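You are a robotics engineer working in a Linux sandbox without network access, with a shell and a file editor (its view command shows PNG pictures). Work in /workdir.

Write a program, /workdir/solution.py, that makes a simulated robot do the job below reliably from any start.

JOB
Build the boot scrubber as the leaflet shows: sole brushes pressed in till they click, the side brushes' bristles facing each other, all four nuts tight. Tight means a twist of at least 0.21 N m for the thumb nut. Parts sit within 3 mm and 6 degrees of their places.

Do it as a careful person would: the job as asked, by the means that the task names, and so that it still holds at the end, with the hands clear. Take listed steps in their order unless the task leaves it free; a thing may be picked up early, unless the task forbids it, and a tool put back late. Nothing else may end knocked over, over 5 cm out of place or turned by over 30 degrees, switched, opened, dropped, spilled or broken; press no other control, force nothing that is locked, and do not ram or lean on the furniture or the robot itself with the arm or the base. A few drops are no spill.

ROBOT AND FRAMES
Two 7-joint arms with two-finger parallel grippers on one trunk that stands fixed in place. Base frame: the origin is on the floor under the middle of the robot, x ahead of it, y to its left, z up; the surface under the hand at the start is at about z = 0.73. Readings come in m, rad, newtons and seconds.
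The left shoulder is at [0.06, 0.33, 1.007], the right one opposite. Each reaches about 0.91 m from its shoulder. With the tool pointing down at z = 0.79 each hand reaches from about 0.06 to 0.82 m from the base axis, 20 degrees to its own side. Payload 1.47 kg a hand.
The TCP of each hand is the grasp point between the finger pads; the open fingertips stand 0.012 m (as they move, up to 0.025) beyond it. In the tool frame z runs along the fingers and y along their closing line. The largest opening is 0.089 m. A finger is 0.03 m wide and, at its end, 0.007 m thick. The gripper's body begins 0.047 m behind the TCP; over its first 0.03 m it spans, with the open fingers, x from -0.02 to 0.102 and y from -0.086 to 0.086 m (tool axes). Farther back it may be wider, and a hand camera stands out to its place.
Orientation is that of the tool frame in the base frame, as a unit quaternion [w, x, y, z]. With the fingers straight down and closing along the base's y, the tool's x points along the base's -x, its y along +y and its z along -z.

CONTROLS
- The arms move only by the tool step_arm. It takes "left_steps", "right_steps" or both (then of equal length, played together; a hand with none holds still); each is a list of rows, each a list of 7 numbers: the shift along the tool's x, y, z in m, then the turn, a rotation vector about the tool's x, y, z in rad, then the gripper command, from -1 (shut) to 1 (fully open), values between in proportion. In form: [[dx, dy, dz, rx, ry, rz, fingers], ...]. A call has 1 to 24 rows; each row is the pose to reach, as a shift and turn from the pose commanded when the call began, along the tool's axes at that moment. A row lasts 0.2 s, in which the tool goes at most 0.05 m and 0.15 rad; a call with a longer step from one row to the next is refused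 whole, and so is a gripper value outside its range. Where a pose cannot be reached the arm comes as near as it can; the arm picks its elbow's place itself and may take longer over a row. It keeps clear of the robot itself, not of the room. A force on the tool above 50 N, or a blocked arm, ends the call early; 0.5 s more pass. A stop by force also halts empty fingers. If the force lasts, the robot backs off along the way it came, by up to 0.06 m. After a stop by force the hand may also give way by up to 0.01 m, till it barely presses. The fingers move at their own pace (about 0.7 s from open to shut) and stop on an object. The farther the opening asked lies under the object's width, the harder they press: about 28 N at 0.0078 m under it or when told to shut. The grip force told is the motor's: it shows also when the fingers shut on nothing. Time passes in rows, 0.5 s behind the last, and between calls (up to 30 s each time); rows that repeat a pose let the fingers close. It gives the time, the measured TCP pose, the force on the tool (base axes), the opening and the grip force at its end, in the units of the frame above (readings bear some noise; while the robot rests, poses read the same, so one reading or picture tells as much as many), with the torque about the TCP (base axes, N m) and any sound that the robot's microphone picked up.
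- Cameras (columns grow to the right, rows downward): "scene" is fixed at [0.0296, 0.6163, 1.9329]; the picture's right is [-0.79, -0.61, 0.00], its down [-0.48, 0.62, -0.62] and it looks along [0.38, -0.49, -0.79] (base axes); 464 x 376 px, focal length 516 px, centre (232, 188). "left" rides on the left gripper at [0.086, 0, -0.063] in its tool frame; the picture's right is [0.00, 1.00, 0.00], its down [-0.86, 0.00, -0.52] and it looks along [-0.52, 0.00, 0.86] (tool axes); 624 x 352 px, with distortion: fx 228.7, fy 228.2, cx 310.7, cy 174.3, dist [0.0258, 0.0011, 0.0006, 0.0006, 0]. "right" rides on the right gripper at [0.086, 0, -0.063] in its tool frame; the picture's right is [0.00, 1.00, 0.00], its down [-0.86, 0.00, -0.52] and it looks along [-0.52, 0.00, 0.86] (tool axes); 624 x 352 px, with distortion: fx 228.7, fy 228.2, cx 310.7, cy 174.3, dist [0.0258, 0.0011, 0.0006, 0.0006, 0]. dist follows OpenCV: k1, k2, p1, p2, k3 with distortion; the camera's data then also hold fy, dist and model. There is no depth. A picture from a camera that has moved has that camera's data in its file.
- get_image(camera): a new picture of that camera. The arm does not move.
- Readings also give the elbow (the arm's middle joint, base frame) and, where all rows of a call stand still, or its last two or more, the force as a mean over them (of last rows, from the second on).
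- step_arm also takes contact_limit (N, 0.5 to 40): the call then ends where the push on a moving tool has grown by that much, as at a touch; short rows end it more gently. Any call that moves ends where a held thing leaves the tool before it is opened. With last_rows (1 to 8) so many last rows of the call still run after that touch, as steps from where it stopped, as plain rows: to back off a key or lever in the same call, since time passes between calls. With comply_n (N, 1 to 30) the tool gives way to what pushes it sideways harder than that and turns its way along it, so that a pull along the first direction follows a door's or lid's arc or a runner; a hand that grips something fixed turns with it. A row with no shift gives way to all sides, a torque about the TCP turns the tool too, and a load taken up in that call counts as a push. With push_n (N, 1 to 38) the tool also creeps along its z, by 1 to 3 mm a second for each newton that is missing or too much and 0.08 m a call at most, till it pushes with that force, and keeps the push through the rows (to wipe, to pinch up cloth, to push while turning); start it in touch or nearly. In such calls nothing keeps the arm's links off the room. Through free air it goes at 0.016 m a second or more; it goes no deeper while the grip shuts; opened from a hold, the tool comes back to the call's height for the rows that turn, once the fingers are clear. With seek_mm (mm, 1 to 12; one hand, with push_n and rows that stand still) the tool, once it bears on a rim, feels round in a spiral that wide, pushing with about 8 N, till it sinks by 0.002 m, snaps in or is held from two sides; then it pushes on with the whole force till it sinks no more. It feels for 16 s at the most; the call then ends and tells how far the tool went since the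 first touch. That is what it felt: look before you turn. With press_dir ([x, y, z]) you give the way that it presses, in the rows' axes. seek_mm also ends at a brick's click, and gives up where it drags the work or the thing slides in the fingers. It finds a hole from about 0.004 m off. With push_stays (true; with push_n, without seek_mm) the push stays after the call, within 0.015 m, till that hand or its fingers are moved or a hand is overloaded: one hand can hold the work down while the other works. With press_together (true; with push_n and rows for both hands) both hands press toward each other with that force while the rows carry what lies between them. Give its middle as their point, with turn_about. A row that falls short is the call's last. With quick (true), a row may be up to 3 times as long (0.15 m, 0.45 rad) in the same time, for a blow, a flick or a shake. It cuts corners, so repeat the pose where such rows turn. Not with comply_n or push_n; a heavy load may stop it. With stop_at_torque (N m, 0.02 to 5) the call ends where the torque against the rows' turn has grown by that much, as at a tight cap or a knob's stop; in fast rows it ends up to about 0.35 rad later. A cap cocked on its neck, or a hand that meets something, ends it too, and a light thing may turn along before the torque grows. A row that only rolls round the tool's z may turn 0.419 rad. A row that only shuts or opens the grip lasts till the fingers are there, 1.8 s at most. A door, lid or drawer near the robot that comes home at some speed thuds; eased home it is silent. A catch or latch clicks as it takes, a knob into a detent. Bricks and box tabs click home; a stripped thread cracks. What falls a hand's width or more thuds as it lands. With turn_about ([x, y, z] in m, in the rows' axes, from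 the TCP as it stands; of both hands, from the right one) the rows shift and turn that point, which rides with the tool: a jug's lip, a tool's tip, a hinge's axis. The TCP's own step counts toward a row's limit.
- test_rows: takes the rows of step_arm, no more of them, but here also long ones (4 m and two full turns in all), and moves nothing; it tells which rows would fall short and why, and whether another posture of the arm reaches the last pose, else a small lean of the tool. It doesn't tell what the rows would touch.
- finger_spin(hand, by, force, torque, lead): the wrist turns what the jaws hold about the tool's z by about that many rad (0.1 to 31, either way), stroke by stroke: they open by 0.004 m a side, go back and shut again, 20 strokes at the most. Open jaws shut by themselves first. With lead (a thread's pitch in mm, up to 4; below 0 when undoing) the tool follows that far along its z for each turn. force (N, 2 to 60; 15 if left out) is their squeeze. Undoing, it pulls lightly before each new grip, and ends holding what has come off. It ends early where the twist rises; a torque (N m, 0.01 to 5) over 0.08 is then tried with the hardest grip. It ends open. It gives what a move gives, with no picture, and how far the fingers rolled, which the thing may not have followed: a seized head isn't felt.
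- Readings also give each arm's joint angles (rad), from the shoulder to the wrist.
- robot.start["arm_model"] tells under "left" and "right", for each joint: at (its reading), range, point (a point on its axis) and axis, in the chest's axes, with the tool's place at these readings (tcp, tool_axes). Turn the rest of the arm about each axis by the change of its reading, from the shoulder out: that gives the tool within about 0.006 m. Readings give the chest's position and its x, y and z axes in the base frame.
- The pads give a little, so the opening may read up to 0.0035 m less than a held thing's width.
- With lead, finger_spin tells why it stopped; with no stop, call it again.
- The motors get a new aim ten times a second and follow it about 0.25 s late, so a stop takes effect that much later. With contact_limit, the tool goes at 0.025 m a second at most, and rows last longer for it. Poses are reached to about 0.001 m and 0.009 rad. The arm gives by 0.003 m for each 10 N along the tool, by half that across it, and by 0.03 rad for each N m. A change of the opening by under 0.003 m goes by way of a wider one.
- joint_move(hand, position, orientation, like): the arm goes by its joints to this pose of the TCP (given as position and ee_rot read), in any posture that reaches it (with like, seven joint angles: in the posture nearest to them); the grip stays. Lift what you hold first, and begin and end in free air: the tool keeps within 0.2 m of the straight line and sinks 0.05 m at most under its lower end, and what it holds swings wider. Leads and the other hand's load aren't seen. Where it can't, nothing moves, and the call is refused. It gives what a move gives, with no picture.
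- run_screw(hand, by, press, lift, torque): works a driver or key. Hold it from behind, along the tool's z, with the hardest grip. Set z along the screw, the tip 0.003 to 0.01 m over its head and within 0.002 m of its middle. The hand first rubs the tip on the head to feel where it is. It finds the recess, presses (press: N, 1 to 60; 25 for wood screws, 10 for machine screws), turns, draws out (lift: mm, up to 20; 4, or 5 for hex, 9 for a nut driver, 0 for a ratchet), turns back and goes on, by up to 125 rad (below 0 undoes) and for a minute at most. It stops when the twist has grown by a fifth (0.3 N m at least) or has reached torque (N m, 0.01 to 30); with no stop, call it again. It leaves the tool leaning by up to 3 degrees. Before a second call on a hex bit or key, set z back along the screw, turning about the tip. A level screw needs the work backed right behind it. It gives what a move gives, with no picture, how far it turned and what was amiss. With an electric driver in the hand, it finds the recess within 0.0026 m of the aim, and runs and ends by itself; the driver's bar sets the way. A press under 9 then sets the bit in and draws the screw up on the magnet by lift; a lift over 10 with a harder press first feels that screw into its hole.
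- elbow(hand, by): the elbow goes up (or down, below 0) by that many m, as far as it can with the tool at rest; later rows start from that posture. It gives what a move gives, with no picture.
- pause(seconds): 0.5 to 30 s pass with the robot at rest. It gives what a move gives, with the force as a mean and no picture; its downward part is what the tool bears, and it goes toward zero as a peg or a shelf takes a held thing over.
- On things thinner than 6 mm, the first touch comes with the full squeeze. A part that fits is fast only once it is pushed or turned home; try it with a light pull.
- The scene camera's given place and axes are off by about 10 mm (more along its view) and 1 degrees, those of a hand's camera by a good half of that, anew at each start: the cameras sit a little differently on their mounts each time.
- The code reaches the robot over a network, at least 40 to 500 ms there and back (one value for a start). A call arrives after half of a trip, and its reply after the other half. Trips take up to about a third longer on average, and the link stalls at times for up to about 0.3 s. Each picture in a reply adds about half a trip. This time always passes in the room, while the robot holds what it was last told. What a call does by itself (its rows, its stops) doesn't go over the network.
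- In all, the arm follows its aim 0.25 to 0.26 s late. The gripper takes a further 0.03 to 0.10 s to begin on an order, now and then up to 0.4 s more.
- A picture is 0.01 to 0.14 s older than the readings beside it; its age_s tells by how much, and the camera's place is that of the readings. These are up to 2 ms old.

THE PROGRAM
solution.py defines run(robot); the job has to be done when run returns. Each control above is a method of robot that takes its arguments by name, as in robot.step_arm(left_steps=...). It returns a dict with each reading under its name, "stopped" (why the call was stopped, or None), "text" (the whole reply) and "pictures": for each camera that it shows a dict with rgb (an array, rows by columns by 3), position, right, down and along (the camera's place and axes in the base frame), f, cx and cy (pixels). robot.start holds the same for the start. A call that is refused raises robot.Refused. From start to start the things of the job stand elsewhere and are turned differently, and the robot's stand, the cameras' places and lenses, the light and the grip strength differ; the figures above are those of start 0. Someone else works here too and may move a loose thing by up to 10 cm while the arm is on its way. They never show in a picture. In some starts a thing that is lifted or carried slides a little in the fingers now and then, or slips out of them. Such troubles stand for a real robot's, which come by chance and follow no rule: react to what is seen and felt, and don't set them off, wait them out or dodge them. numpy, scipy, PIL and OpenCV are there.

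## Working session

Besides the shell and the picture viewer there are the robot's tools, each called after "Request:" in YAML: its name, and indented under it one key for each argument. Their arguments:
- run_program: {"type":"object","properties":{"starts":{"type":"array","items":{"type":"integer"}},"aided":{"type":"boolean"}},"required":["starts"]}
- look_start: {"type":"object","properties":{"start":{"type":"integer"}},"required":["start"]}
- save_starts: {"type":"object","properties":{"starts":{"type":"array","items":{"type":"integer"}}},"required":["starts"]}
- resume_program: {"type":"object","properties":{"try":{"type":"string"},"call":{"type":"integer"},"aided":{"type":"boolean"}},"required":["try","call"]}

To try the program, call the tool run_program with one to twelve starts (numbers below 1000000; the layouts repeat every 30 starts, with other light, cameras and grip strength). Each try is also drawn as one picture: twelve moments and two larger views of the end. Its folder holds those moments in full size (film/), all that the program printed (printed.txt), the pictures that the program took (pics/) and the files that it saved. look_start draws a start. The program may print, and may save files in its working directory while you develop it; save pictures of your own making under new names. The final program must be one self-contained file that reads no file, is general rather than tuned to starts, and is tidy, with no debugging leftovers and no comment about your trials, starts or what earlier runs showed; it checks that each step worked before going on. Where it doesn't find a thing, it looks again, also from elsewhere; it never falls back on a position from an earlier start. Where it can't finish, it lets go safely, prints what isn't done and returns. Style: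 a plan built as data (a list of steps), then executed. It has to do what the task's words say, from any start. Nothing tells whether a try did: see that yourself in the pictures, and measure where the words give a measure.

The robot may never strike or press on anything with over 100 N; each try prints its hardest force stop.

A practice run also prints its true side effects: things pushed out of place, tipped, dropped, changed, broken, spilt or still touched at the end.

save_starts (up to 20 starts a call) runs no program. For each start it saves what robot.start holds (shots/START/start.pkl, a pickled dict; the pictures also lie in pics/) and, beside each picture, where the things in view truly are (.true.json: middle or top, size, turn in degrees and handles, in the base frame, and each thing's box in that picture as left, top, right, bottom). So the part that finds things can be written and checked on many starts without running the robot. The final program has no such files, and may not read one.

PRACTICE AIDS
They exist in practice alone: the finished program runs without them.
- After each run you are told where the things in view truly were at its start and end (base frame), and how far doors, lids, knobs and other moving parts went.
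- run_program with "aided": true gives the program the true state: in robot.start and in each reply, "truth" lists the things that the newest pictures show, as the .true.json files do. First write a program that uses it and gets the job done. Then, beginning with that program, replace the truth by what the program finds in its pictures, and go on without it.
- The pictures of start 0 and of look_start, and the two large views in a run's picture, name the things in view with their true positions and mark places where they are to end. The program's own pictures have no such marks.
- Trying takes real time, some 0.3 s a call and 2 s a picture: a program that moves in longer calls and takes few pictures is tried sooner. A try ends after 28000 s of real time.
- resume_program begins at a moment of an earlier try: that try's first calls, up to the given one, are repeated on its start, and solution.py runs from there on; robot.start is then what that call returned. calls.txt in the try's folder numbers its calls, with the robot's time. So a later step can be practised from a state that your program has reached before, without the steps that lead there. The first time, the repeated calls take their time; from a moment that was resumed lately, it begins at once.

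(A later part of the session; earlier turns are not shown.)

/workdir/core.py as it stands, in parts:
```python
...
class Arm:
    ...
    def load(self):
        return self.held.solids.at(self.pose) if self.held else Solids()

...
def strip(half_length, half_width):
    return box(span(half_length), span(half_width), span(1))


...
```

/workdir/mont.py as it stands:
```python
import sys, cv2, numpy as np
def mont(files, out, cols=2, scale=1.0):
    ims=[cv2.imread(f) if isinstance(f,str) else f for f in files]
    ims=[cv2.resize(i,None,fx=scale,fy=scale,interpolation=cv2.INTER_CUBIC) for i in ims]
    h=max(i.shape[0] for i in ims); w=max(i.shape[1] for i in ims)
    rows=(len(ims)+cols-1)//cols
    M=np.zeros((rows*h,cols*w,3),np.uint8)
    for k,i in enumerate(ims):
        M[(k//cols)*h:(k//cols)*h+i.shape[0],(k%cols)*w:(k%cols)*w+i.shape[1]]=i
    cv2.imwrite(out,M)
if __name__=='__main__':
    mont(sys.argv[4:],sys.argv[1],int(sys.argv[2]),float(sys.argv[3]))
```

```bash
cd /workdir; cat f0.txt f1.txt | cut -c1-200; cat > audit.py <<'E'
import pickle,sys,glob,re,collections
for f in sorted(glob.glob(f'runs/{sys.argv[1]}*/rec.pkl')):
    log=pickle.load(open(f,'rb')); n=0; step=None; snd=[]; spins=collections.defaultdict(list); fmax=0; seats=collections.defaultdict(list)
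    for name,kw,rep,t in log:
        if name=='note':
            if kw[0]=='>carry_out': step=kw[1][0][1]
            if kw[0]=='<on_seat': seats[step].append(None if kw[1] is None else round(1e3*kw[1],1))
            continue
        if name!='start': n+=1
        for l in rep.get('text','').splitlines():
            if l.startswith('heard'): snd.append(f'{step}@{n}:{l[6:40].strip()}')
        if name=='finger_spin': spins[step].append((rep.get('stopped') or '-')[:60])
        for a in ('left','right'):
            if a+'_contact_force' in rep: fmax=max(fmax,sum(x*x for x in rep[a+'_contact_force'])**.5)
    print(f[5:-8],'fmax %.0f'%fmax); print('  ',snd); print('  ',{k:[s[:1] if s=='-' else 'T' if 'torque asked' in s else s for s in v] for k,v in spins.items()}); print('  ',dict(seats))
E
python audit.py 020
```

```text
missing [1, 6, 7, 9, 12, 18, 21, 25, 28, 29]
0/0 soL.6 soL.6 soL.1 muR.2 muR.6 slL.5 slL.5 slR.5 slL.5 siR.2 siR1.5>siR.5 thL.0 thL.0 thR.0 thR.0  sw53 el14 15s
3/0 soL.6 soL.6 soL.1 muR.2 muR1.0 slL.5 slL.5 slL.9 slL.5 siR.5 siR.9 thL.0 thL.0 thR.1 thL.7>thL.0  sw52 el12 13s
5/0 soL.6 soL.6 soL.4 muR.2 muR.2 slL.6 slL.5 slR.5 slL.5 siR.2 siR.2 thR.0 thR.3 thR.3 thL1.0>thL.0 {'elbow-.4'} sw53 el13 16s
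10/0 soL.6 soL.6 soR.2 muR.2 muR.2 slL.5 slL.5 slL1.2 slL1.2 siR.2 siR.2 thR.3 thR.2 thL.8 thL2.7>HIGH thL.0  sw51 el12 36s
13/0 soL.6 soL.6 soL.0 muR.2 muR.2 slL.5 slL.5 slR.6 slR1.1 siR.4 siR.2 thL.0 thL.0 thL.0 thR.2 {'elbow-.1'} sw50 el10 15s
15/0 soL.6 soL.6 soL.1 muR.2 muR.2 slL.5 slR.5 slR.5 slL.5 siR.2 siR.4 thL.0 thR.0 thR.0 thL.0  sw54 el11 23s
17/0 soL.6 soL.8 soL.2 muR.2 muR.2 slL.5 slL.5 slR.5 slL.6 siR.2 siR.4 thR.2 thR.9 thL.7>thR.0 thL1.9>thL.0  sw55 el13 19s
20/0 soL.6 soL.6 soL.1 muR.2 muL.8 slL.5 slL.5 slR.5 slL.6 siR.5 siR.8 thL.0 thR.0 thR.1 thR.0  sw52 el13 40s
23/0 soL.6 soL.6 soL1.9>soL.2 muR.2 muR.5 slL.5 slL.5 slR.5 slL.5 siR.2 siR.3 thL.0 thR.1 thR.7>thR.0 thR2.3>thL.0  sw56 el12 109s
26/0 soL.6 soL.6 soL.1 muR.2 muR.2 slL.5 slL.5 slL1.1 slL1.2 siR.2 siR.2 thR.0 thR.1 thR.2 thR1.0  sw48 el11 62s
2/0 soL.6 soL.7 soL1.8 muR.2 muR.2 slL.5 slL.5 slR.5 slR1.1 siR.2 siR.2 thR.1 thR.3 thR.0 thR1.3 {'elbow-.8'} sw50 el9 46s
4/0 soL.6 soL.6 soL.1 muR.2 muR.2 slL.5 slR.5 slR.5 slL.5 siR.2 siR.2 thR.1 thL.0 thR.4 thR4.6>thR2.8>thL.0  sw55 el12 23s
8/0 soR.6 soL.6 soR.2 muR.2 muR.2 slR.5 slL.5 slR.5 slR.5 siR.2 siR1.1 thR.0 thL.0 thR.0 thR3.8>thR.0 {'elbow-.2'} sw51 el16 26s
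11/0 soL.6 soL.6 soL.1 muR.2 muR.2 slL.5 slL.5 slR.5 slL.5 siR.3 siL.3 thR.2 thR.0 thR.0 thR.3  sw52 el11 16s
14/0 soL.6 soL.7 soL1.3 muR.2 muR.2 slL.5 slL.5 slR.5 slL1.5 siR.2 siR.2 thL.0 thL.2 thR.0 thR1.4  sw52 el13 20s
16/0 soL.6 soL.6 soL.0 muR.2 muR1.0 slL.5 slL.5 slL.9 slL.5 siR.5 siR.7 thL.3 thR.1 thR.8 thR.0  sw50 el11 13s
19/0 soL.6 soL.6 soL.1 muR.2 muR.2 slL.5 slL.5 slR1.1 slL1.2 siR.2 siR.2 thR.0 thR.0 thR.1 thR.0  sw50 el12 19s
22/0 soL.6 soL.6 soL.1 muL.2 muL.4 slL.5 slL.5 slL1.1 slL1.2 siR.7 siR.2 thL.0 thL.0 thR.1 thR.5>thL.0  sw50 el10 21s
24/0 soL.6 soL.6 soL.1 muR.2 muR.2 slL.5 slL.5 slR.5 slL.5 siR.3 siR.2 thL.0 thL.1 thR.0 thR.0  sw52 el12 15s
27/0 soL.6 soL.6 soL.1 muR.2 muR.2 slL.5 slL.5 slL.5 slL.5 siR.2 siR.3 thL.0 thL1.0>thL.0 thR.5>thL.0 thL2.7>thL.0  sw55 el14 22s
020_start1020 fmax 9
   ['0@59:snap', '1@82:snap', '2@103:snap']
   {11: ['-', '-', 'T'], 12: ['-', '-', 'T'], 13: ['-', '-', 'T'], 14: ['-', '-', 'T']}
   {0: [np.float64(0.9)], 1: [np.float64(0.3)], 2: [np.float64(0.4)], 3: [np.float64(-0.2)], 4: [np.float64(-2.3)], 5: [np.float64(-0.2)], 6: [np.float64(-0.4)], 7: [np.float64(0.9)], 8: [np.float64(0.2)], 9: [np.float64(-0.9)], 10: [None, np.float64(-0.0)], 11: [np.float64(7.4), np.float64(3.9), np.float64(0.7), np.float64(-0.1)], 12: [np.float64(7.5), np.float64(4.2), np.float64(0.9), np.float64(0.1)], 13: [np.float64(7.8), np.float64(4.2), np.float64(1.2), np.float64(0.7)], 14: [None, np.float64(6.8), np.float64(4.0), np.float64(1.6), np.float64(0.1)]}
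020_start1021 fmax 8
   ['0@59:snap', '1@81:snap', '2@135:snap']
   {11: ['-', '-', 'T'], 12: ['-', '-', 'T'], 13: ['-', '-', 'T'], 14: ['-', '-', 'T']}
   {0: [np.float64(-0.6)], 1: [np.float64(1.2)], 2: [None, np.float64(0.8)], 3: [np.float64(-0.1)], 4: [None, np.float64(-1.4)], 5: [np.float64(-1.2)], 6: [np.float64(-0.6)], 7: [np.float64(0.2)], 8: [np.float64(0.9)], 9: [None, np.float64(-0.5)], 10: [np.float64(-1.0)], 11: [np.float64(6.7), np.float64(4.9), np.float64(1.3), np.float64(0.6)], 12: [None, np.float64(6.5), np.float64(4.9), np.float64(1.7), np.float64(0.6)], 13: [np.float64(6.5), np.float64(2.9), np.float64(0.2), np.float64(-0.8)], 14: [None, np.float64(6.3), np.float64(3.0), np.float64(0.9), np.float64(-1.0)]}
020_start1026 fmax 32
   ['0@125:snap', '1@274:snap', '2@292:snap']
   {11: ['-', '-', 'T'], 12: ['-', '-', 'T'], 13: ['-', '-', 'T'], 14: ['-', '-', 'T']}
   {0: [None, None, np.float64(-0.3)], 1: [None, None, np.float64(0.1)], 2: [np.float64(0.9)], 3: [np.float64(0.0)], 4: [np.float64(-1.6)], 5: [np.float64(1.0)], 6: [np.float64(-0.2)], 7: [np.float64(1.0)], 8: [np.float64(-0.9)], 9: [np.float64(-0.7)], 10: [np.float64(0.1)], 11: [np.float64(7.2), np.float64(4.2), np.float64(1.3), np.float64(0.9)], 12: [None, np.float64(7.5), np.float64(4.5), np.float64(1.3), np.float64(0.5)], 13: [None, np.float64(6.6), np.float64(3.5), np.float64(0.6), np.float64(-0.3)], 14: [None, np.float64(7.2), np.float64(4.1), np.float64(1.4), np.float64(-0.1)]}
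020_start1027 fmax 8
   ['0@59:snap', '1@82:snap', '2@103:snap']
   {11: ['-', '-', 'T'], 12: ['-', '-', 'T'], 13: ['-', '-', 'T'], 14: ['-', '-', 'T']}
   {0: [np.float64(0.6)], 1: [np.float64(-0.5)], 2: [np.float64(0.2)], 3: [np.float64(0.1)], 4: [np.float64(-2.1)], 5: [np.float64(-0.1)], 6: [np.float64(0.1)], 7: [np.float64(-0.1)], 8: [np.float64(-0.4)], 9: [np.float64(1.6)], 10: [np.float64(0.3)], 11: [np.float64(6.9), np.float64(4.7), np.float64(1.2), np.float64(0.6)], 12: [np.float64(6.8), np.float64(4.7), np.float64(1.5), np.float64(0.2)], 13: [np.float64(6.9), np.float64(3.3), np.float64(0.9), np.float64(-0.5)], 14: [np.float64(7.2), np.float64(3.6), np.float64(0.6), np.float64(-1.0)]}
020_start1029 fmax 8
   ['0@58:snap', '1@82:snap', '2@103:snap']
   {11: ['-', '-', 'T'], 12: ['-', '-', 'T'], 13: ['-', '-', 'T'], 14: ['-', '-', 'T']}
   {0: [np.float64(0.3)], 1: [np.float64(0.1)], 2: [np.float64(-0.1)], 3: [np.float64(-0.4)], 4: [np.float64(-2.5)], 5: [np.float64(-0.3)], 6: [np.float64(0.3)], 7: [np.float64(-0.4)], 8: [np.float64(-0.1)], 9: [np.float64(-0.7)], 10: [np.float64(-0.4)], 11: [np.float64(6.7), np.float64(4.1), np.float64(1.2), np.float64(-0.1)], 12: [np.float64(7.3), np.float64(4.9), np.float64(1.5), np.float64(-0.3)], 13: [np.float64(7.6), np.float64(3.2), np.float64(1.1), np.float64(-0.4)], 14: [None, np.float64(7.0), np.float64(3.8), np.float64(0.7), np.float64(0.2)]}
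020_start1031 fmax 8
   ['0@59:snap', '1@128:snap', '2@147:snap']
   {11: ['-', '-', 'T'], 12: ['-', '-', 'T'], 13: ['-', '-', 'T'], 14: ['-', '-', 'T']}
   {0: [np.float64(-0.8)], 1: [None, np.float64(1.3)], 2: [np.float64(1.0)], 3: [np.float64(-0.7)], 4: [np.float64(-2.3)], 5: [np.float64(-0.2)], 6: [np.float64(-0.6)], 7: [np.float64(-0.3)], 8: [None, np.float64(-0.5)], 9: [np.float64(-1.0)], 10: [None, np.float64(-0.9)], 11: [np.float64(6.6), np.float64(4.8), np.float64(2.1), np.float64(-0.7)], 12: [np.float64(7.6), np.float64(5.0), np.float64(1.4), np.float64(0.4)], 13: [np.float64(6.8), np.float64(2.9), np.float64(0.5), np.float64(-0.7)], 14: [np.float64(6.7), np.float64(3.8), np.float64(0.8), np.float64(0.2)]}
020_start1032 fmax 10
   ['0@58:snap', '1@81:snap', '2@103:snap']
   {11: ['-', '-', 'T'], 12: ['-', '-', 'T'], 13: ['-', '-', 'T'], 14: ['-', '-', 'T']}
   {0: [np.float64(-0.0)], 1: [np.float64(-0.2)], 2: [np.float64(0.7)], 3: [np.float64(-1.5)], 4: [np.float64(-2.3)], 5: [np.float64(-0.9)], 6: [np.float64(-0.0)], 7: [np.float64(-0.7)], 8: [np.float64(-0.3)], 9: [np.float64(0.1)], 10: [np.float64(-0.8)], 11: [np.float64(6.6), np.float64(4.7), np.float64(1.1), np.float64(0.5)], 12: [np.float64(6.0), np.float64(4.8), np.float64(1.3), np.float64(-0.2)], 13: [np.float64(6.1), np.float64(3.0), np.float64(-0.0), np.float64(-1.2)], 14: [None, np.float64(6.4), np.float64(3.6), np.float64(0.4), np.float64(-0.4)]}
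020_start1038 fmax 9
   ['0@59:snap', '1@82:snap', '2@104:snap']
   {11: ['-', '-', 'T'], 12: ['-', '-', 'T'], 13: ['-', '-', 'T'], 14: ['-', '-', 'T']}
   {0: [np.float64(0.0)], 1: [np.float64(0.3)], 2: [np.float64(0.6)], 3: [np.float64(-0.5)], 4: [np.float64(-1.8)], 5: [np.float64(-0.7)], 6: [np.float64(-0.9)], 7: [np.float64(-0.3)], 8: [np.float64(-0.4)], 9: [np.float64(-1.2)], 10: [np.float64(-0.7)], 11: [np.float64(7.4), np.float64(4.6), np.float64(0.9), np.float64(-0.1)], 12: [np.float64(6.8), np.float64(5.4), np.float64(1.7), np.float64(0.4)], 13: [np.float64(7.2), np.float64(3.0), np.float64(0.3), np.float64(-0.2)], 14: [None, np.float64(6.6), np.float64(3.5), np.float64(0.7), np.float64(-1.4)]}
020_start1041 fmax 9
   ['0@58:snap', '1@80:snap', '2@101:snap']
   {11: ['-', '-', 'T'], 12: ['-', '-', 'T'], 13: ['-', '-', 'T'], 14: ['-', '-', 'T']}
   {0: [np.float64(0.6)], 1: [np.float64(0.8)], 2: [None, np.float64(0.3)], 3: [np.float64(-0.4)], 4: [np.float64(-2.0)], 5: [np.float64(0.2)], 6: [np.float64(-0.4)], 7: [np.float64(-0.6)], 8: [np.float64(0.7)], 9: [np.float64(-0.8)], 10: [np.float64(-0.3)], 11: [np.float64(6.8), np.float64(3.5), np.float64(0.4), np.float64(-0.8)], 12: [np.float64(6.6), np.float64(5.0), np.float64(1.5), np.float64(0.8)], 13: [None, np.float64(7.4), np.float64(4.1), np.float64(1.1), np.float64(-0.2)], 14: [None, np.float64(7.5), np.float64(4.6), np.float64(1.6), np.float64(0.2)]}
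020_start1045 fmax 8
   ['0@60:snap', '1@110:snap', '2@132:snap']
   {11: ['-', '-', 'T'], 12: ['-', '-', 'T'], 13: ['-', '-', 'T'], 14: ['-', '-', 'T']}
   {0: [np.float64(0.6)], 1: [None, np.float64(-0.3)], 2: [np.float64(0.4)], 3: [np.float64(-0.3)], 4: [np.float64(-2.5)], 5: [np.float64(-0.7)], 6: [np.float64(0.1)], 7: [np.float64(-1.2)], 8: [np.float64(-0.3)], 9: [np.float64(-0.3)], 10: [np.float64(-0.7)], 11: [np.float64(6.9), np.float64(4.5), np.float64(1.4), np.float64(0.4)], 12: [np.float64(7.0), np.float64(5.0), np.float64(1.5), np.float64(0.6)], 13: [None, np.float64(6.1), np.float64(3.7), np.float64(0.6), np.float64(-0.9)], 14: [None, np.float64(6.6), np.float64(3.9), np.float64(0.8), np.float64(-0.7)]}
020_start1048 fmax 9
   ['0@59:snap', '1@81:snap', '2@102:snap']
   {11: ['-', '-', 'T'], 12: ['-', '-', 'T'], 13: ['-', '-', 'T'], 14: ['-', '-', 'T']}
   {0: [np.float64(0.1)], 1: [np.float64(0.2)], 2: [np.float64(-0.6)], 3: [np.float64(0.4)], 4: [np.float64(-2.1)], 5: [np.float64(-0.5)], 6: [np.float64(-0.1)], 7: [None, np.float64(-0.1)], 8: [np.float64(-0.6)], 9: [np.float64(-0.0)], 10: [np.float64(-1.1)], 11: [np.float64(6.9), np.float64(4.1), np.float64(1.3), np.float64(-0.2)], 12: [np.float64(7.2), np.float64(4.7), np.float64(1.9), np.float64(1.3)], 13: [np.float64(6.2), np.float64(4.1), np.float64(0.2), np.float64(-0.3)], 14: [None, np.float64(7.4), np.float64(4.1), np.float64(1.3), np.float64(-0.6)]}
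020_start1049 fmax 8
   ['0@60:snap', '1@82:snap', '2@103:snap']
   {11: ['-', '-', 'T'], 12: ['-', '-', 'T'], 13: ['-', '-', 'T'], 14: ['-', '-', 'T']}
   {0: [np.float64(-0.6)], 1: [np.float64(-0.1)], 2: [np.float64(0.7)], 3: [np.float64(0.3)], 4: [np.float64(-1.5)], 5: [np.float64(-0.2)], 6: [np.float64(0.4)], 7: [np.float64(-1.2)], 8: [np.float64(0.4)], 9: [None, np.float64(-0.2)], 10: [np.float64(0.1)], 11: [np.float64(6.9), np.float64(4.9), np.float64(1.3), np.float64(0.7)], 12: [np.float64(6.4), np.float64(5.0), np.float64(1.7), np.float64(0.1)], 13: [None, None, np.float64(7.0), np.float64(3.2), np.float64(0.3), np.float64(-0.6)], 14: [None, np.float64(6.5), np.float64(3.4), np.float64(0.8), np.float64(-1.2)]}
```

View /workdir/runs/020_start1031/film.png

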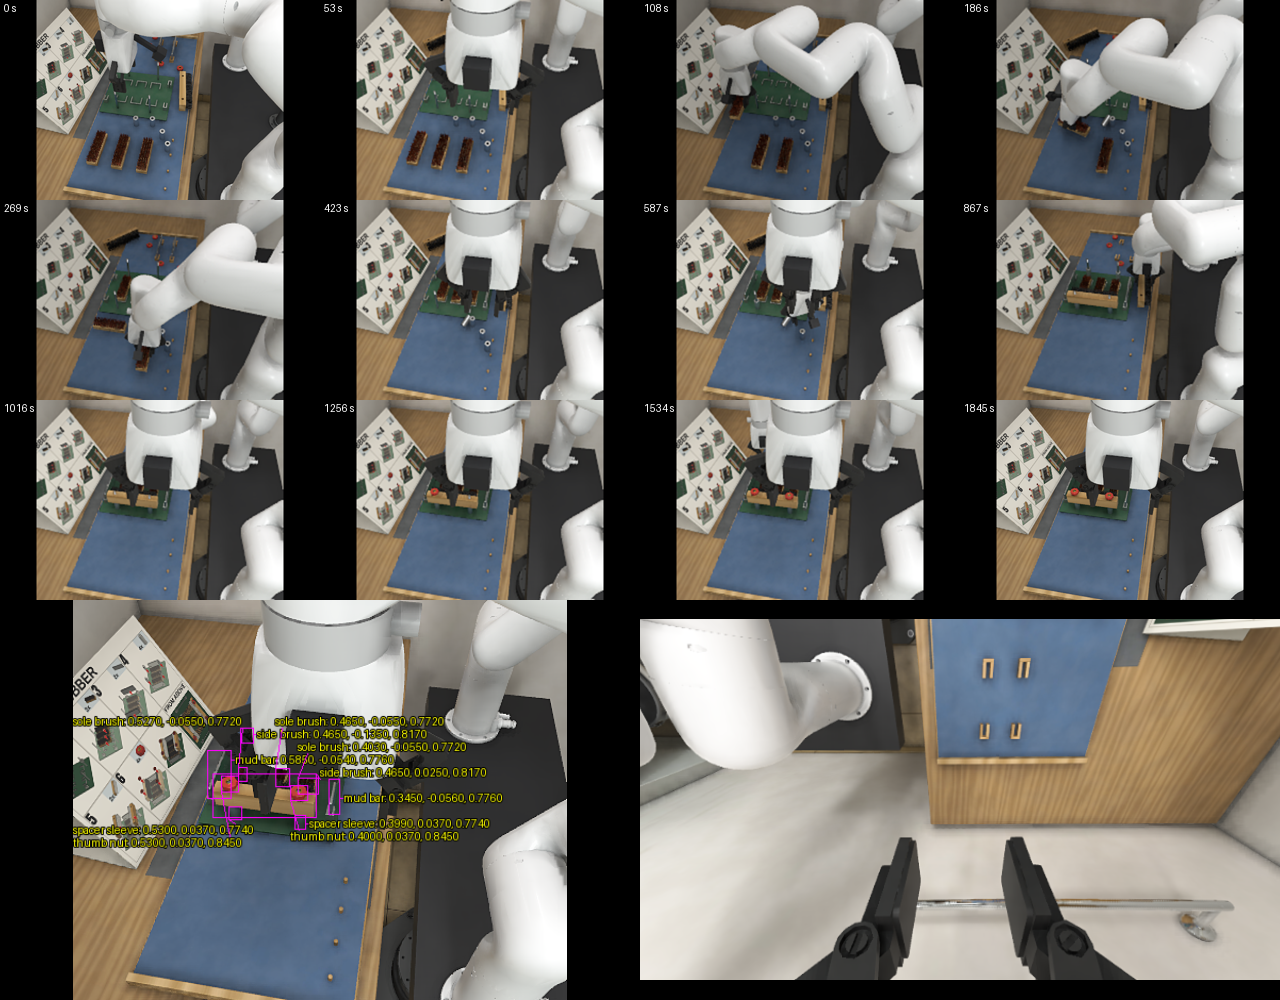

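```bash
cd /workdir; export OMP_NUM_THREADS=1 OPENBLAS_NUM_THREADS=1; cat sb.py dump.py pv.py tr.py; python sb.py 020 | cut -c1-220
```

```text
import pickle,sys,glob
for f in sorted(glob.glob(f'runs/{sys.argv[1]}_*')):
    n=0; last=None; out=[]
    for name,kw,rep,t in pickle.load(open(f+'/rec.pkl','rb')):
        if name=='note':
            if kw[0][0]=='!' and (n,kw[1])!=last: out.append(f'{n} {kw[0][1:]}: '+kw[1].replace('the ','')[:34]); last=n,kw[1]
        elif name!='start':
            n+=1
            if 'refused' in rep: out.append(f'{n} REFUSED {name} '+rep['refused'][:60])
    print(f[5:],' | '.join(out))
import pickle,sys,numpy as np
np.set_printoptions(suppress=True,linewidth=200,precision=1)
log=pickle.load(open(f'runs/{sys.argv[1]}/rec.pkl','rb')); a,b=int(sys.argv[2]),int(sys.argv[3]); n=0; arm='left'
for name,kw,rep,t in log:
    if name=='note':
        if a<=n<=b and kw[0][1:] not in('follow_station',):
            st=kw[2]; h=[x['held'] for x in st['arms'] if x['held']]
            print('   ',kw[0],kw[1] if kw[0][0]=='!' or kw[0] in('<on_seat','<lower') else '',('held %s %.2f'%(h[0][2][:3,3]*1e3,h[0][3])) if h and kw[0]=='<regard' else '')
        continue
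    if name!='start': n+=1
    if not a<=n<=b: continue
    arm=kw.get('hand') or kw.get('camera') or ('left' if 'left_steps' in kw else 'right')
    if 'refused' in rep: print(n,name,'REFUSED',rep['refused']); continue
    if name=='get_image':
        print(n,'pic',arm); continue
    ex=[l for l in rep['text'].split('\n') if not l.startswith(('clock','left_','right_','chest')) and 'joints allow' not in l]
    print(n,name[:5],arm[0],rep['clock'],np.array(rep[arm+'_position'])*1e3,'F',np.array(rep[arm+'_contact_force']),'g%.1f'%(rep[arm+'_finger_gap']*1e3),{k:v for k,v in kw.items() if k in('contact_limit','push_n','seek_mm','by')} or '',' | '.join(ex).replace('the force on the tool changed by as much as was asked','TOUCH').replace("; the commanded pose now lies on the row's line, as far along as the tool got",'')[:150])
import sys,glob,cv2,pickle,functools
from mont import mont
@functools.cache
def pics(s):
    n=0; out={}
    for name,kw,rep,t in pickle.load(open(f'runs/{s}/rec.pkl','rb')):
        if name not in('note','start'): n+=1
        if name=='get_image': out[n]=list(rep['pictures'].values())[0]['rgb']
    return out
if __name__=='__main__':
    ims=[]
    for a in sys.argv[3:]:
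        s,ns=a.split(':'); F=pics(s.replace('_','_start'))
        for n in ns.split(','):
            k=min(k for k in F if k>=int(n)); im=cv2.imdecode(F[k],1)[...,::-1].copy(); cv2.putText(im,f'{s}:{k}',(5,20),0,.6,(0,255,255),2); ims.append(im)
    mont(ims,'v/a.png',int(sys.argv[1]),float(sys.argv[2]))
"""tr.py run kindprefix from to : changes of the truth"""
import pickle,sys,numpy as np
n=0; seen={}
for name,kw,rep,t in pickle.load(open(f'runs/{sys.argv[1]}/rec.pkl','rb')):
    if name=='note': continue
    if name!='start': n+=1
    if n>int(sys.argv[4]): break
    for x in rep.get('truth') or []:
        if sys.argv[2]=='-' or sys.argv[2] in x['name']:
            k=(x['name'],np.array(x['centre']),x['tilt'],x['yaw'])
            if not any(o[0]==k[0] and np.abs(o[1]-k[1]).max()<.0025 and abs(o[2]-k[2])<4 for o in seen.values()):
                seen[len(seen)]=k
                if n>=int(sys.argv[3]): print(n,x['name'],x['centre'],'yaw',x['yaw'],'tilt',x['tilt'])
020_start1020 464 bring: part slipped from right hand
020_start1021 93 take: fingers did not close on sole brus | 175 bring: part slipped from right hand | 330 bring: part slipped from right hand | 445 bring: part slipped from right hand
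020_start1026 50 bring: part slipped from left hand | 85 take: sole brush is not where it was see | 181 insert: sole brush does not go in | 229 bring: part slipped from left hand | 538 bring: part slipped from right hand
020_start1027 
020_start1029 
020_start1031 74 bring: sole brush met something on its wa | 280 bring: part slipped from left hand | 365 bring: side brush met something on its wa
020_start1032 
020_start1038 
020_start1041 392 bring: part slipped from right hand
020_start1045 67 take: sole brush is not where it was see
020_start1048 216 bring: part slipped from right hand
020_start1049 313 insert: side brush does not go in | 318 bring: side brush met something on its wa
```

```bash
cd /workdir; python dump.py 020_start1026 130 190 | cut -c1-200; echo; python dump.py 020_start1049 275 325 | cut -c1-200
```

```text
130 joint r 318.8 [ 300.1 -360.3 1220. ] F [-0.3 -0.1  0.3] g41.9  
131 joint l 323.9 [459.9 161.4 894. ] F [-0.8 -0.2  0.4] g88.7  
132 step_ l 325.5 [460.  164.8 844.8] F [-0.5 -0.2 -0.4] g59.5  
133 pause r 326.6 [ 299.6 -359.6 1219.9] F [-0.2 -0.4  0.4] g41.9  
134 pic left
135 step_ l 328.9 [457.9 163.8 809.6] F [ 0.1 -0.4  0. ] g59.5 {'contact_limit': 6} 
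136 pause r 330.0 [ 299.6 -359.6 1219.9] F [-0.2 -0.5  0.4] g41.9  
137 step_ l 332.4 [459.7 172.9 775.9] F [ 0.  -0.2  0. ] g59.5 {'contact_limit': 6} 
138 step_ l 334.0 [459.6 172.8 776. ] F [0.4 0.4 0.8] g36.0  
    <take  
    >insert  
    >bring  
139 step_ l 337.7 [460.4 171.6 838.8] F [-0.4  0.2 -1.1] g36.0 {'contact_limit': 15} 
140 step_ l 343.3 [466.3  78.  845.8] F [-0.2  0.1 -1.1] g36.0 {'contact_limit': 8} 
141 step_ l 348.6 [472.3 -14.4 850.4] F [ 0.1  0.6 -0.2] g36.0 {'contact_limit': 8} 
142 step_ l 354.8 [ 478.5 -108.3  851.5] F [ 0.  -0.1 -0.4] g36.0 {'contact_limit': 8} 
143 step_ l 360.7 [ 425.9 -132.7  852.1] F [-0.2  1.  -0.4] g36.0 {'contact_limit': 8} 
144 step_ l 362.4 [ 404.4 -128.1  852.1] F [ 0.7 -0.6  0.3] g36.0 {'contact_limit': 8} 
145 elbow l 363.6 [ 404.2 -128.2  852. ] F [ 0.4  0.7 -1.4] g36.0 {'by': 0.2} left hand out of reach, approached as far as the arm can: row 1
146 step_ l 365.3 [ 403.6 -128.4  837.5] F [-1.1  0.6  0.2] g36.0 {'contact_limit': 3} stopped in row 6 (left hand): TOUCH
    <bring  
    >regard  
147 pic left
    <regard  held [-27.    0.   29.9] 0.00
148 step_ l 366.8 [ 403.9 -128.   837.3] F [-0.5 -0.8 -0.4] g36.0 {'contact_limit': 3} stopped in row 3 (left hand): TOUCH
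149 step_ l 368.1 [ 403.3 -127.2  836.6] F [ 0.1 -0.3 -0.6] g36.0 {'contact_limit': 3} stopped in row 4 (left hand): TOUCH
    >click_in  
150 step_ l 369.5 [ 403.2 -128.   836. ] F [ 0.7 -0.2  0.9] g36.0 {'contact_limit': 3} stopped in row 4 (left hand): TOUCH
151 step_ l 374.1 [ 401.6 -130.3  803.7] F [-1.9  1.2  1.1] g36.0 {'push_n': 20, 'seek_mm': 3} the left tool went since the first touch: [-0.0017, -0.0016, -0.0318] | stopped in row 3 (left hand): it 
152 step_ l 374.9 [ 403.2 -130.1  807. ] F [ 0.3  0.  -0.6] g36.0  
153 step_ l 376.5 [ 402.8 -131.   804. ] F [-0.2 -0.8 -0.1] g36.0 {'contact_limit': 3} stopped in row 5 (left hand): TOUCH
154 step_ l 380.9 [ 401.2 -129.7  796.5] F [-0.6  0.6  1.3] g36.0 {'push_n': 20, 'seek_mm': 3} the left tool went since the first touch: [-0.002, 0.0016, -0.0072] | stopped in row 3 (left hand): it sa
155 step_ l 381.7 [ 401.  -131.5  800.3] F [ 0.7  0.3 -0.7] g36.0  
156 step_ l 383.4 [ 401.4 -130.9  796.3] F [-0.2  0.7  0.3] g36.0 {'contact_limit': 3} stopped in row 6 (left hand): TOUCH
157 step_ l 400.0 [ 401.1 -120.4  794.4] F [-2.4 -3.4 10.9] g36.0 {'push_n': 20, 'seek_mm': 5} the left tool went since the first touch: [-0.0004, 0.0105, -0.0019]
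158 step_ l 400.8 [ 401.1 -118.6  794.2] F [-1.2 -1.8  6.9] g36.0  
159 step_ l 401.8 [ 401.3 -116.4  794.6] F [-0.3 -1.9  3.6] g36.0  
    <click_in  
160 step_ l 403.1 [ 401.3 -114.5  801.7] F [ 0.5 -0.3 -0.4] g36.0  
161 pause r 404.2 [ 299.6 -359.6 1219.9] F [ 0.1 -0.2  0.2] g41.9  
    >regard  
162 pic left
    <regard  held [-27.    0.   29.9] 0.00
163 step_ l 406.4 [ 403.3 -126.2  805.5] F [-0.4  0.1 -0.7] g36.0 {'contact_limit': 3} 
164 step_ l 407.8 [ 403.7 -126.9  800.6] F [-0.3  0.4 -0.6] g36.0 {'contact_limit': 3} 
    >click_in  
165 step_ l 410.1 [ 403.6 -126.9  793. ] F [0.  0.1 0.7] g36.0 {'contact_limit': 3} stopped in row 9 (left hand): TOUCH
166 step_ l 424.5 [ 403.5 -118.   781.4] F [0.  0.8 0.4] g36.0 {'push_n': 20, 'seek_mm': 3} the left tool went since the first touch: [-0.0003, 0.0087, -0.0112] | stopped in row 3 (left hand): it sank
167 step_ l 425.7 [ 403.6 -119.3  781.2] F [-9.5 10.3 28.6] g36.0 {'push_n': 28} 
168 step_ l 426.7 [ 403.7 -119.4  781.3] F [-1.4 -0.5  8.4] g36.0  
169 step_ l 427.7 [ 403.3 -119.   781.4] F [ 0.7 -0.2  3.7] g36.0  
170 step_ l 428.8 [ 403.1 -118.3  781.6] F [0.8 0.  0. ] g36.0 {'contact_limit': 3} stopped in row 2 (left hand): TOUCH
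171 step_ l 438.7 [ 402.8 -117.8  781.2] F [ 0.3 -0.7  0.4] g36.0 {'push_n': 20, 'seek_mm': 3} the left tool went since the first touch: [0.0002, 0.0006, -0.0002] | stopped in row 3 (left hand): it sa
172 step_ l 439.9 [ 403.8 -118.3  781.1] F [-9.7 12.4 28.3] g36.0 {'push_n': 28} 
173 step_ l 440.8 [ 403.8 -118.3  781.2] F [-0.6 -0.6  8.6] g36.0  
174 step_ l 441.8 [ 403.8 -118.3  781.3] F [-0.8  0.1  7.3] g36.0  
175 step_ l 443.0 [ 403.1 -117.5  781.3] F [-0.1  0.4  0.6] g36.0 {'contact_limit': 3} stopped in row 2 (left hand): TOUCH
176 step_ l 450.3 [ 403.  -115.3  781.1] F [-0.4  1.4  0.9] g36.0 {'push_n': 20, 'seek_mm': 5} the left tool went since the first touch: [0.0, 0.0023, 0.0] | stopped in row 3 (left hand): it sank and 
177 step_ l 451.4 [ 403.3 -117.4  780.6] F [-8.9 11.2 26.9] g36.0 {'push_n': 28} 
178 step_ l 452.4 [ 403.4 -117.5  780.6] F [-0.3 -0.7  8.3] g36.0  
179 step_ l 453.4 [ 403.3 -117.2  780.7] F [ 0.4 -1.4  4.8] g36.0  
    <click_in  
180 step_ l 455.6 [ 401.9 -114.4  803.4] F [ 0.1  0.3 -0.9] g36.0  
181 pause r 456.7 [ 299.8 -359.7 1219.8] F [-0.6 -0.5  0.3] g41.9  
    !insert the sole brush does not go in 
    >take_stock  
    >set_aside  
    >bring  
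182 step_ l 459.7 [ 401.9 -115.4  859. ] F [-0.6 -0.4 -1.2] g36.0 {'contact_limit': 15} 
183 step_ l 466.5 [ 289.2 -127.5  803.9] F [ 0.2 -0.2 -0.7] g36.0 {'contact_limit': 8} 
184 elbow l 467.4 [ 289.4 -127.4  803.9] F [-1.  -0.2 -0.9] g36.0 {'by': 0.2} left hand out of reach, approached as far as the arm can: row 1
185 step_ l 469.0 [ 289.6 -127.   788. ] F [-0.5  0.6 -1.1] g36.0 {'contact_limit': 3} 
    <bring  
186 step_ l 472.2 [ 289.8 -128.3  774.7] F [-0.5  0.2  0.4] g36.0 {'contact_limit': 3} stopped in row 13 (left hand): TOUCH
187 step_ l 473.2 [ 289.3 -127.8  774.5] F [0.  1.2 0.1] g42.1  
188 step_ l 475.4 [ 289.7 -127.8  906.8] F [1.  0.7 0.6] g42.1  
    <set_aside  
    >survey  
    >tour  
189 step_ l 476.6 [ 289.9 -127.9  906.8] F [-0.9 -0.6 -0.1] g89.0  
190 elbow l 477.4 [ 289.9 -127.8  906.8] F [-1.3 -0.4 -0.2] g89.0 {'by': 0.2} left hand out of reach, approached as far as the arm can: row 1

275 step_ r 758.2 [563.7  18.2 857. ] F [-0.1 -0.5 -1.4] g50.9 {'contact_limit': 8} 
276 step_ r 764.1 [515.   74.9 908.5] F [ 0.1 -0.1 -1.3] g50.9 {'contact_limit': 8} 
277 elbow r 765.6 [514.7  75.  908.8] F [-0.2  0.4 -0.6] g50.9 {'by': 0.2} right hand out of reach, approached as far as the arm can: row 1
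278 step_ r 767.1 [514.9  75.4 903.9] F [ 0.7 -0.9 -0.9] g50.9 {'contact_limit': 3} 
    <bring  
    >regard  
279 pic right
    <regard  held [ 0.  12.5 40.9] 0.00
280 step_ r 768.7 [514.9  75.4 904. ] F [ 1.   0.1 -0.9] g50.9 {'contact_limit': 3} 
281 step_ r 770.3 [514.2  76.  898.7] F [-0.4 -0.3 -2.4] g50.9 {'contact_limit': 3} 
    >slide_in  
282 step_ r 772.9 [514.6  75.7 891.7] F [-0.1  0.1 -1.8] g50.9 {'contact_limit': 3} stopped in row 9 (right hand): TOUCH
283 step_ r 790.3 [518.1  79.  890.2] F [-0.2  0.4  1.5] g50.9 {'push_n': 3, 'seek_mm': 3} the right tool went since the first touch: [0.0037, 0.0035, -0.0014]
284 step_ r 791.4 [518.2  78.1 890.2] F [-0.4 -0.8 -1.8] g50.9  
285 step_ r 793.1 [518.4  78.4 889.8] F [-0.2 -0.7 -0.4] g50.9 {'contact_limit': 3} stopped in row 4 (right hand): TOUCH
286 step_ r 810.5 [519.1  79.3 889.6] F [-0.7 -2.4  2.5] g50.9 {'push_n': 3, 'seek_mm': 3} the right tool went since the first touch: [0.001, 0.0011, -0.0001]
287 step_ r 811.6 [519.6  80.1 889.8] F [-0.4 -0.4 -0.1] g50.9  
288 pause r 812.9 [519.7  80.2 890.2] F [ 0.6  0.5 -1.5] g50.9  
289 step_ r 814.6 [519.9  80.3 889.7] F [ 0.4  0.1 -0.7] g50.9 {'contact_limit': 3} stopped in row 5 (right hand): TOUCH
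290 step_ r 832.1 [521.2  82.3 889.5] F [0.  1.5 0.8] g50.9 {'push_n': 3, 'seek_mm': 3} the right tool went since the first touch: [0.0013, 0.0017, -0.0001]
291 step_ r 833.1 [521.5  82.2 891.5] F [ 0.5  0.3 -1.6] g50.9  
292 pause r 834.4 [521.7  82.1 891.3] F [-0.2  0.  -1.5] g50.9  
293 step_ r 835.8 [522.1  82.2 889.9] F [-0.7 -1.  -2.3] g50.9 {'contact_limit': 3} stopped in row 3 (right hand): TOUCH
294 step_ r 853.3 [524.9  87.7 889.7] F [-0.7  0.4  2.4] g50.9 {'push_n': 3, 'seek_mm': 5} the right tool went since the first touch: [0.0026, 0.005, -0.0001]
295 step_ r 854.3 [524.3  86.2 889.8] F [-0.2  0.1 -1.3] g50.9  
    <slide_in  
296 step_ r 856.1 [524.9  86.5 905. ] F [ 0.1 -0.4 -1.6] g50.9  
    >regard  
297 pic right
    <regard  held [ 0.  12.5 40.9] 0.00
298 step_ r 859.2 [514.6  74.6 902.4] F [-0.1 -0.7 -2. ] g50.9 {'contact_limit': 3} 
299 step_ r 860.6 [514.2  74.2 899. ] F [-0.2 -0.5 -1.2] g50.9 {'contact_limit': 3} 
    >slide_in  
300 step_ r 863.5 [514.7  74.8 890.1] F [ 0.8 -0.1 -2.2] g50.9 {'contact_limit': 3} stopped in row 10 (right hand): TOUCH
301 step_ r 880.8 [515.6  78.8 890.3] F [-0.8 -1.2  3. ] g50.9 {'push_n': 3, 'seek_mm': 3} the right tool went since the first touch: [0.001, 0.0033, 0.0003]
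302 step_ r 881.9 [515.5  78.7 890.5] F [ 0.9  1.  -1.4] g50.9  
303 step_ r 883.6 [515.9  79.2 890.1] F [ 0.8  0.6 -0.6] g50.9 {'contact_limit': 3} stopped in row 4 (right hand): TOUCH
304 step_ r 901.0 [515.7  78.7 889.3] F [ 0.3 -0.9  2.4] g50.9 {'push_n': 3, 'seek_mm': 3} the right tool went since the first touch: [-0.0003, -0.0007, -0.0006]
305 step_ r 902.0 [515.1  78.8 889.7] F [-0.8  0.5  0. ] g50.9  
306 pause r 903.3 [516.   78.3 889.5] F [ 0.   0.4 -1.2] g50.9  
307 step_ r 904.9 [515.5  78.5 889.5] F [-0.2 -0.4  0.3] g50.9 {'contact_limit': 3} stopped in row 4 (right hand): TOUCH
308 step_ r 922.4 [515.   81.9 889.5] F [-1.6 -0.4  2.7] g50.9 {'push_n': 3, 'seek_mm': 3} the right tool went since the first touch: [-0.0008, 0.0028, 0.0]
309 step_ r 923.4 [515.5  81.9 890. ] F [-0.1  0.2 -0.9] g50.9  
310 step_ r 924.9 [515.2  81.4 889.7] F [-0.4 -0.7  0.1] g50.9 {'contact_limit': 3} stopped in row 3 (right hand): TOUCH
311 step_ r 942.3 [513.8  78.7 889.3] F [ 0.1 -0.7  0.4] g50.9 {'push_n': 3, 'seek_mm': 5} the right tool went since the first touch: [-0.0023, -0.0033, -0.0001]
312 step_ r 943.3 [513.9  78.6 889.5] F [ 0.8  0.6 -0.9] g50.9  
    <slide_in  
313 step_ r 945.2 [514.4  78.6 904.2] F [-0.8  0.  -1.1] g50.9  
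    !insert the side brush does not go in 
    >take_stock  
    >set_aside  
    >bring  
314 step_ r 947.2 [514.3  78.7 908.3] F [-1.2  0.4 -0.5] g50.9 {'contact_limit': 15} 
315 step_ r 953.7 [504.8 136.5 877.2] F [-0.2 -0.2 -1.4] g50.9 {'contact_limit': 8} 
316 step_ r 961.6 [495.  192.2 800. ] F [ 0.1 -0.9 -1.4] g50.9 {'contact_limit': 8} 
317 step_ r 967.4 [494.1 221.7 809.1] F [-0.6  0.5 -1. ] g50.9 {'contact_limit': 8} 
318 step_ r 969.4 [500.5 215.1 811.2] F [-0.2  0.4 -0.8] g51.3 {'contact_limit': 8} stopped in row 6 (right hand): TOUCH
    !bring the side brush met something on its way and may have slid 
    !set_aside the side brush met something on its way and may have slid 
    !take_stock the side brush met something on its way and may have slid 
    >take_stock  
    >set_aside  
    >bring  
319 step_ r 971.3 [499.1 215.3 826.8] F [-0.3 -0.2 -0.4] g51.3 {'contact_limit': 15} 
320 step_ r 977.1 [488.9 234.4 816. ] F [ 0.3 -0.8 -1.5] g51.3 {'contact_limit': 8} 
321 step_ r 982.8 [504.7 216.7 815.1] F [ 0.  -0.3 -1.3] g51.3 {'contact_limit': 8} 
322 step_ r 986.2 [512.9 206.2 815.5] F [-0.1 -0.2 -1.1] g51.3 {'contact_limit': 8} 
323 elbow r 987.5 [512.9 206.3 815.5] F [ 0.1  0.3 -1.8] g51.3 {'by': 0.2} right hand out of reach, approached as far as the arm can: row 1
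324 step_ r 988.9 [511.7 205.7 810.4] F [ 0.2  0.7 -1.1] g51.3 {'contact_limit': 3} 
    <bring  
325 step_ r 994.6 [513.8 206.2 783.4] F [ 1.1  1.  -0.6] g51.3 {'contact_limit': 3} stopped in row 23 (right hand): TOUCH
```

```bash
cd /workdir; python pv.py 2 1 020_1026:134,147,162 020_1049:258,279,297; python dump.py 020_start1049 255 274 | cut -c1-160;  python dump.py 020_start1026 151 151; python dump.py 020_start1031 64 84 | cut -c1-160
```

```text
255 step_ l 692.3 [452.5 -91.5 923. ] F [-0.4  0.6 -0.2] g19.6 {'contact_limit': 3} 
256 step_ l 693.9 [453.3 -91.9 917.9] F [ 0.5  0.4 -0.1] g19.6 {'contact_limit': 3} 
    >slide_in  
257 step_ l 699.3 [453.  -91.8 889.6] F [0.  0.2 1.3] g18.9 {'contact_limit': 3} 
258 step_ l 704.7 [453.  -92.4 861.3] F [-1.1 -3.   1.3] g18.9 {'contact_limit': 3} 
259 step_ l 710.1 [452.6 -92.1 831.8] F [-1.  -2.1  0.3] g18.9 {'contact_limit': 3} 
260 step_ l 714.4 [452.7 -92.5 812.6] F [-1.2 -2.9  0. ] g18.9 {'contact_limit': 3} stopped in row 18 (left hand): TOUCH
    <slide_in  
261 step_ l 715.7 [453.2 -91.5 812.5] F [-0.3 -0.4  0.3] g26.7  
    <insert  
262 step_ l 717.8 [454.7 -91.6 906.7] F [-0.2 -0.2 -0.1] g26.7  
263 pic left
    >on_seat  
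    <on_seat 0.0004376384508897324 
    <carry_out  
    >carry_out  
    >take  
264 elbow l 719.4 [454.6 -91.7 906.4] F [-0.2 -0.5 -0.3] g26.7 {'by': 0.2} left hand out of reach, approached as far as the arm can: row 1
265 joint l 722.3 [ 300.7  359.7 1220.4] F [ 0.1  0.  -0.3] g26.7  
266 joint r 727.1 [ 548.2 -284.   892.8] F [ 0.9  0.5 -0.3] g88.5  
267 step_ r 728.9 [ 547.7 -282.7  851.9] F [-0.4 -0.9  0.2] g66.6  
268 pic right
269 step_ r 731.8 [ 544.4 -288.4  816.5] F [ 1.1 -0.2  0.7] g66.6 {'contact_limit': 6} 
270 step_ r 734.4 [ 544.8 -288.5  782.6] F [-0.2  0.6 -0.7] g66.6 {'contact_limit': 6} 
271 step_ r 736.3 [ 544.8 -288.6  782.9] F [ 0.9 -0.7 -1. ] g51.2  
    <take  
    >insert  
    >bring  
272 step_ r 738.5 [ 545.4 -288.6  800.8] F [ 0.   0.  -1.5] g51.2 {'contact_limit': 15} 
273 step_ r 745.4 [ 599.9 -180.6  840.5] F [-1.4 -0.9 -1.5] g51.2 {'contact_limit': 8} 
274 step_ r 752.7 [641.9 -74.7 857.4] F [ 0.2 -0.7 -1.9] g50.9 {'contact_limit': 8} 
151 step_ l 374.1 [ 401.6 -130.3  803.7] F [-1.9  1.2  1.1] g36.0 {'push_n': 20, 'seek_mm': 3} the left tool went since the first touch: [-0.0017, -0.0016, -0.0318] | stopped in row 3 (left hand): it sank and bears again, or is held from two sid
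64 joint l 141.2 [465.7 206.7 906.7] F [ 0.   0.2 -0.6] g42.0  
65 step_ l 143.1 [465.1 207.6 838.8] F [-0.6 -0.3 -0.5] g60.0  
66 pic left
67 step_ l 145.4 [465.3 212.8 805. ] F [ 0.  -0.1  0. ] g60.0 {'contact_limit': 6} 
68 step_ l 147.9 [464.2 216.6 769.6] F [0.  0.4 0. ] g60.0 {'contact_limit': 6} 
69 step_ l 149.6 [464.4 216.9 769.8] F [-0.3  0.8  0.9] g35.8  
    <take  
    >insert  
    >bring  
70 step_ l 151.7 [465.3 215.4 787.2] F [-3.1  0.3  6.5] g34.0 {'contact_limit': 15} 
71 step_ l 158.0 [457.2 143.5 825.6] F [ 0.5  0.1 -0.5] g29.8 {'contact_limit': 8} 
72 step_ l 163.5 [451.2  69.5 831.5] F [ 0.6  0.1 -0.7] g29.8 {'contact_limit': 8} 
73 step_ l 169.4 [443.7  -4.1 825.9] F [-0.3  0.1 -0.9] g29.8 {'contact_limit': 8} 
74 step_ l 171.8 [443.7 -17.8 806.8] F [0.6 1.5 2.5] g29.8 {'contact_limit': 8} stopped in row 6 (left hand): TOUCH
    !bring the sole brush met something on its way and may have slid 
    !insert the sole brush met something on its way and may have slid 
    >take_stock  
    >set_aside  
    >bring  
75 step_ l 173.8 [442.8 -18.1 824. ] F [-0.8 -0.9 -0.1] g29.8 {'contact_limit': 15} 
76 step_ l 179.8 [465.5  79.5 843.9] F [ 1.2 -0.3 -0.5] g29.8 {'contact_limit': 8} 
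77 step_ l 186.2 [508.2 133.2 799.3] F [0.2 0.2 0. ] g29.8 {'contact_limit': 8} 
78 step_ l 187.9 [526.  125.6 799.3] F [ 0.1  0.  -1.2] g29.8 {'contact_limit': 8} 
79 step_ l 189.1 [526.5 125.  793.8] F [ 0.6  0.  -1.3] g29.8 {'contact_limit': 3} 
    <bring  
80 step_ l 190.9 [526.3 126.4 789.3] F [-0.2  0.5 -0.6] g29.8 {'contact_limit': 3} stopped in row 5 (left hand): TOUCH
81 step_ l 191.9 [526.3 126.4 789.3] F [ 0.6  0.  -0.3] g41.8  
82 step_ l 194.0 [525.3 124.1 906.3] F [-0.2  0.6  0.1] g41.8  
    <set_aside  
    >survey  
    >tour  
83 step_ l 195.2 [525.9 124.1 905.9] F [-0.2  0.3 -0.6] g88.4  
84 joint l 198.6 [ 565.3  105.2 1000.5] F [-0.5  0.1 -0.2] g88.4  
```

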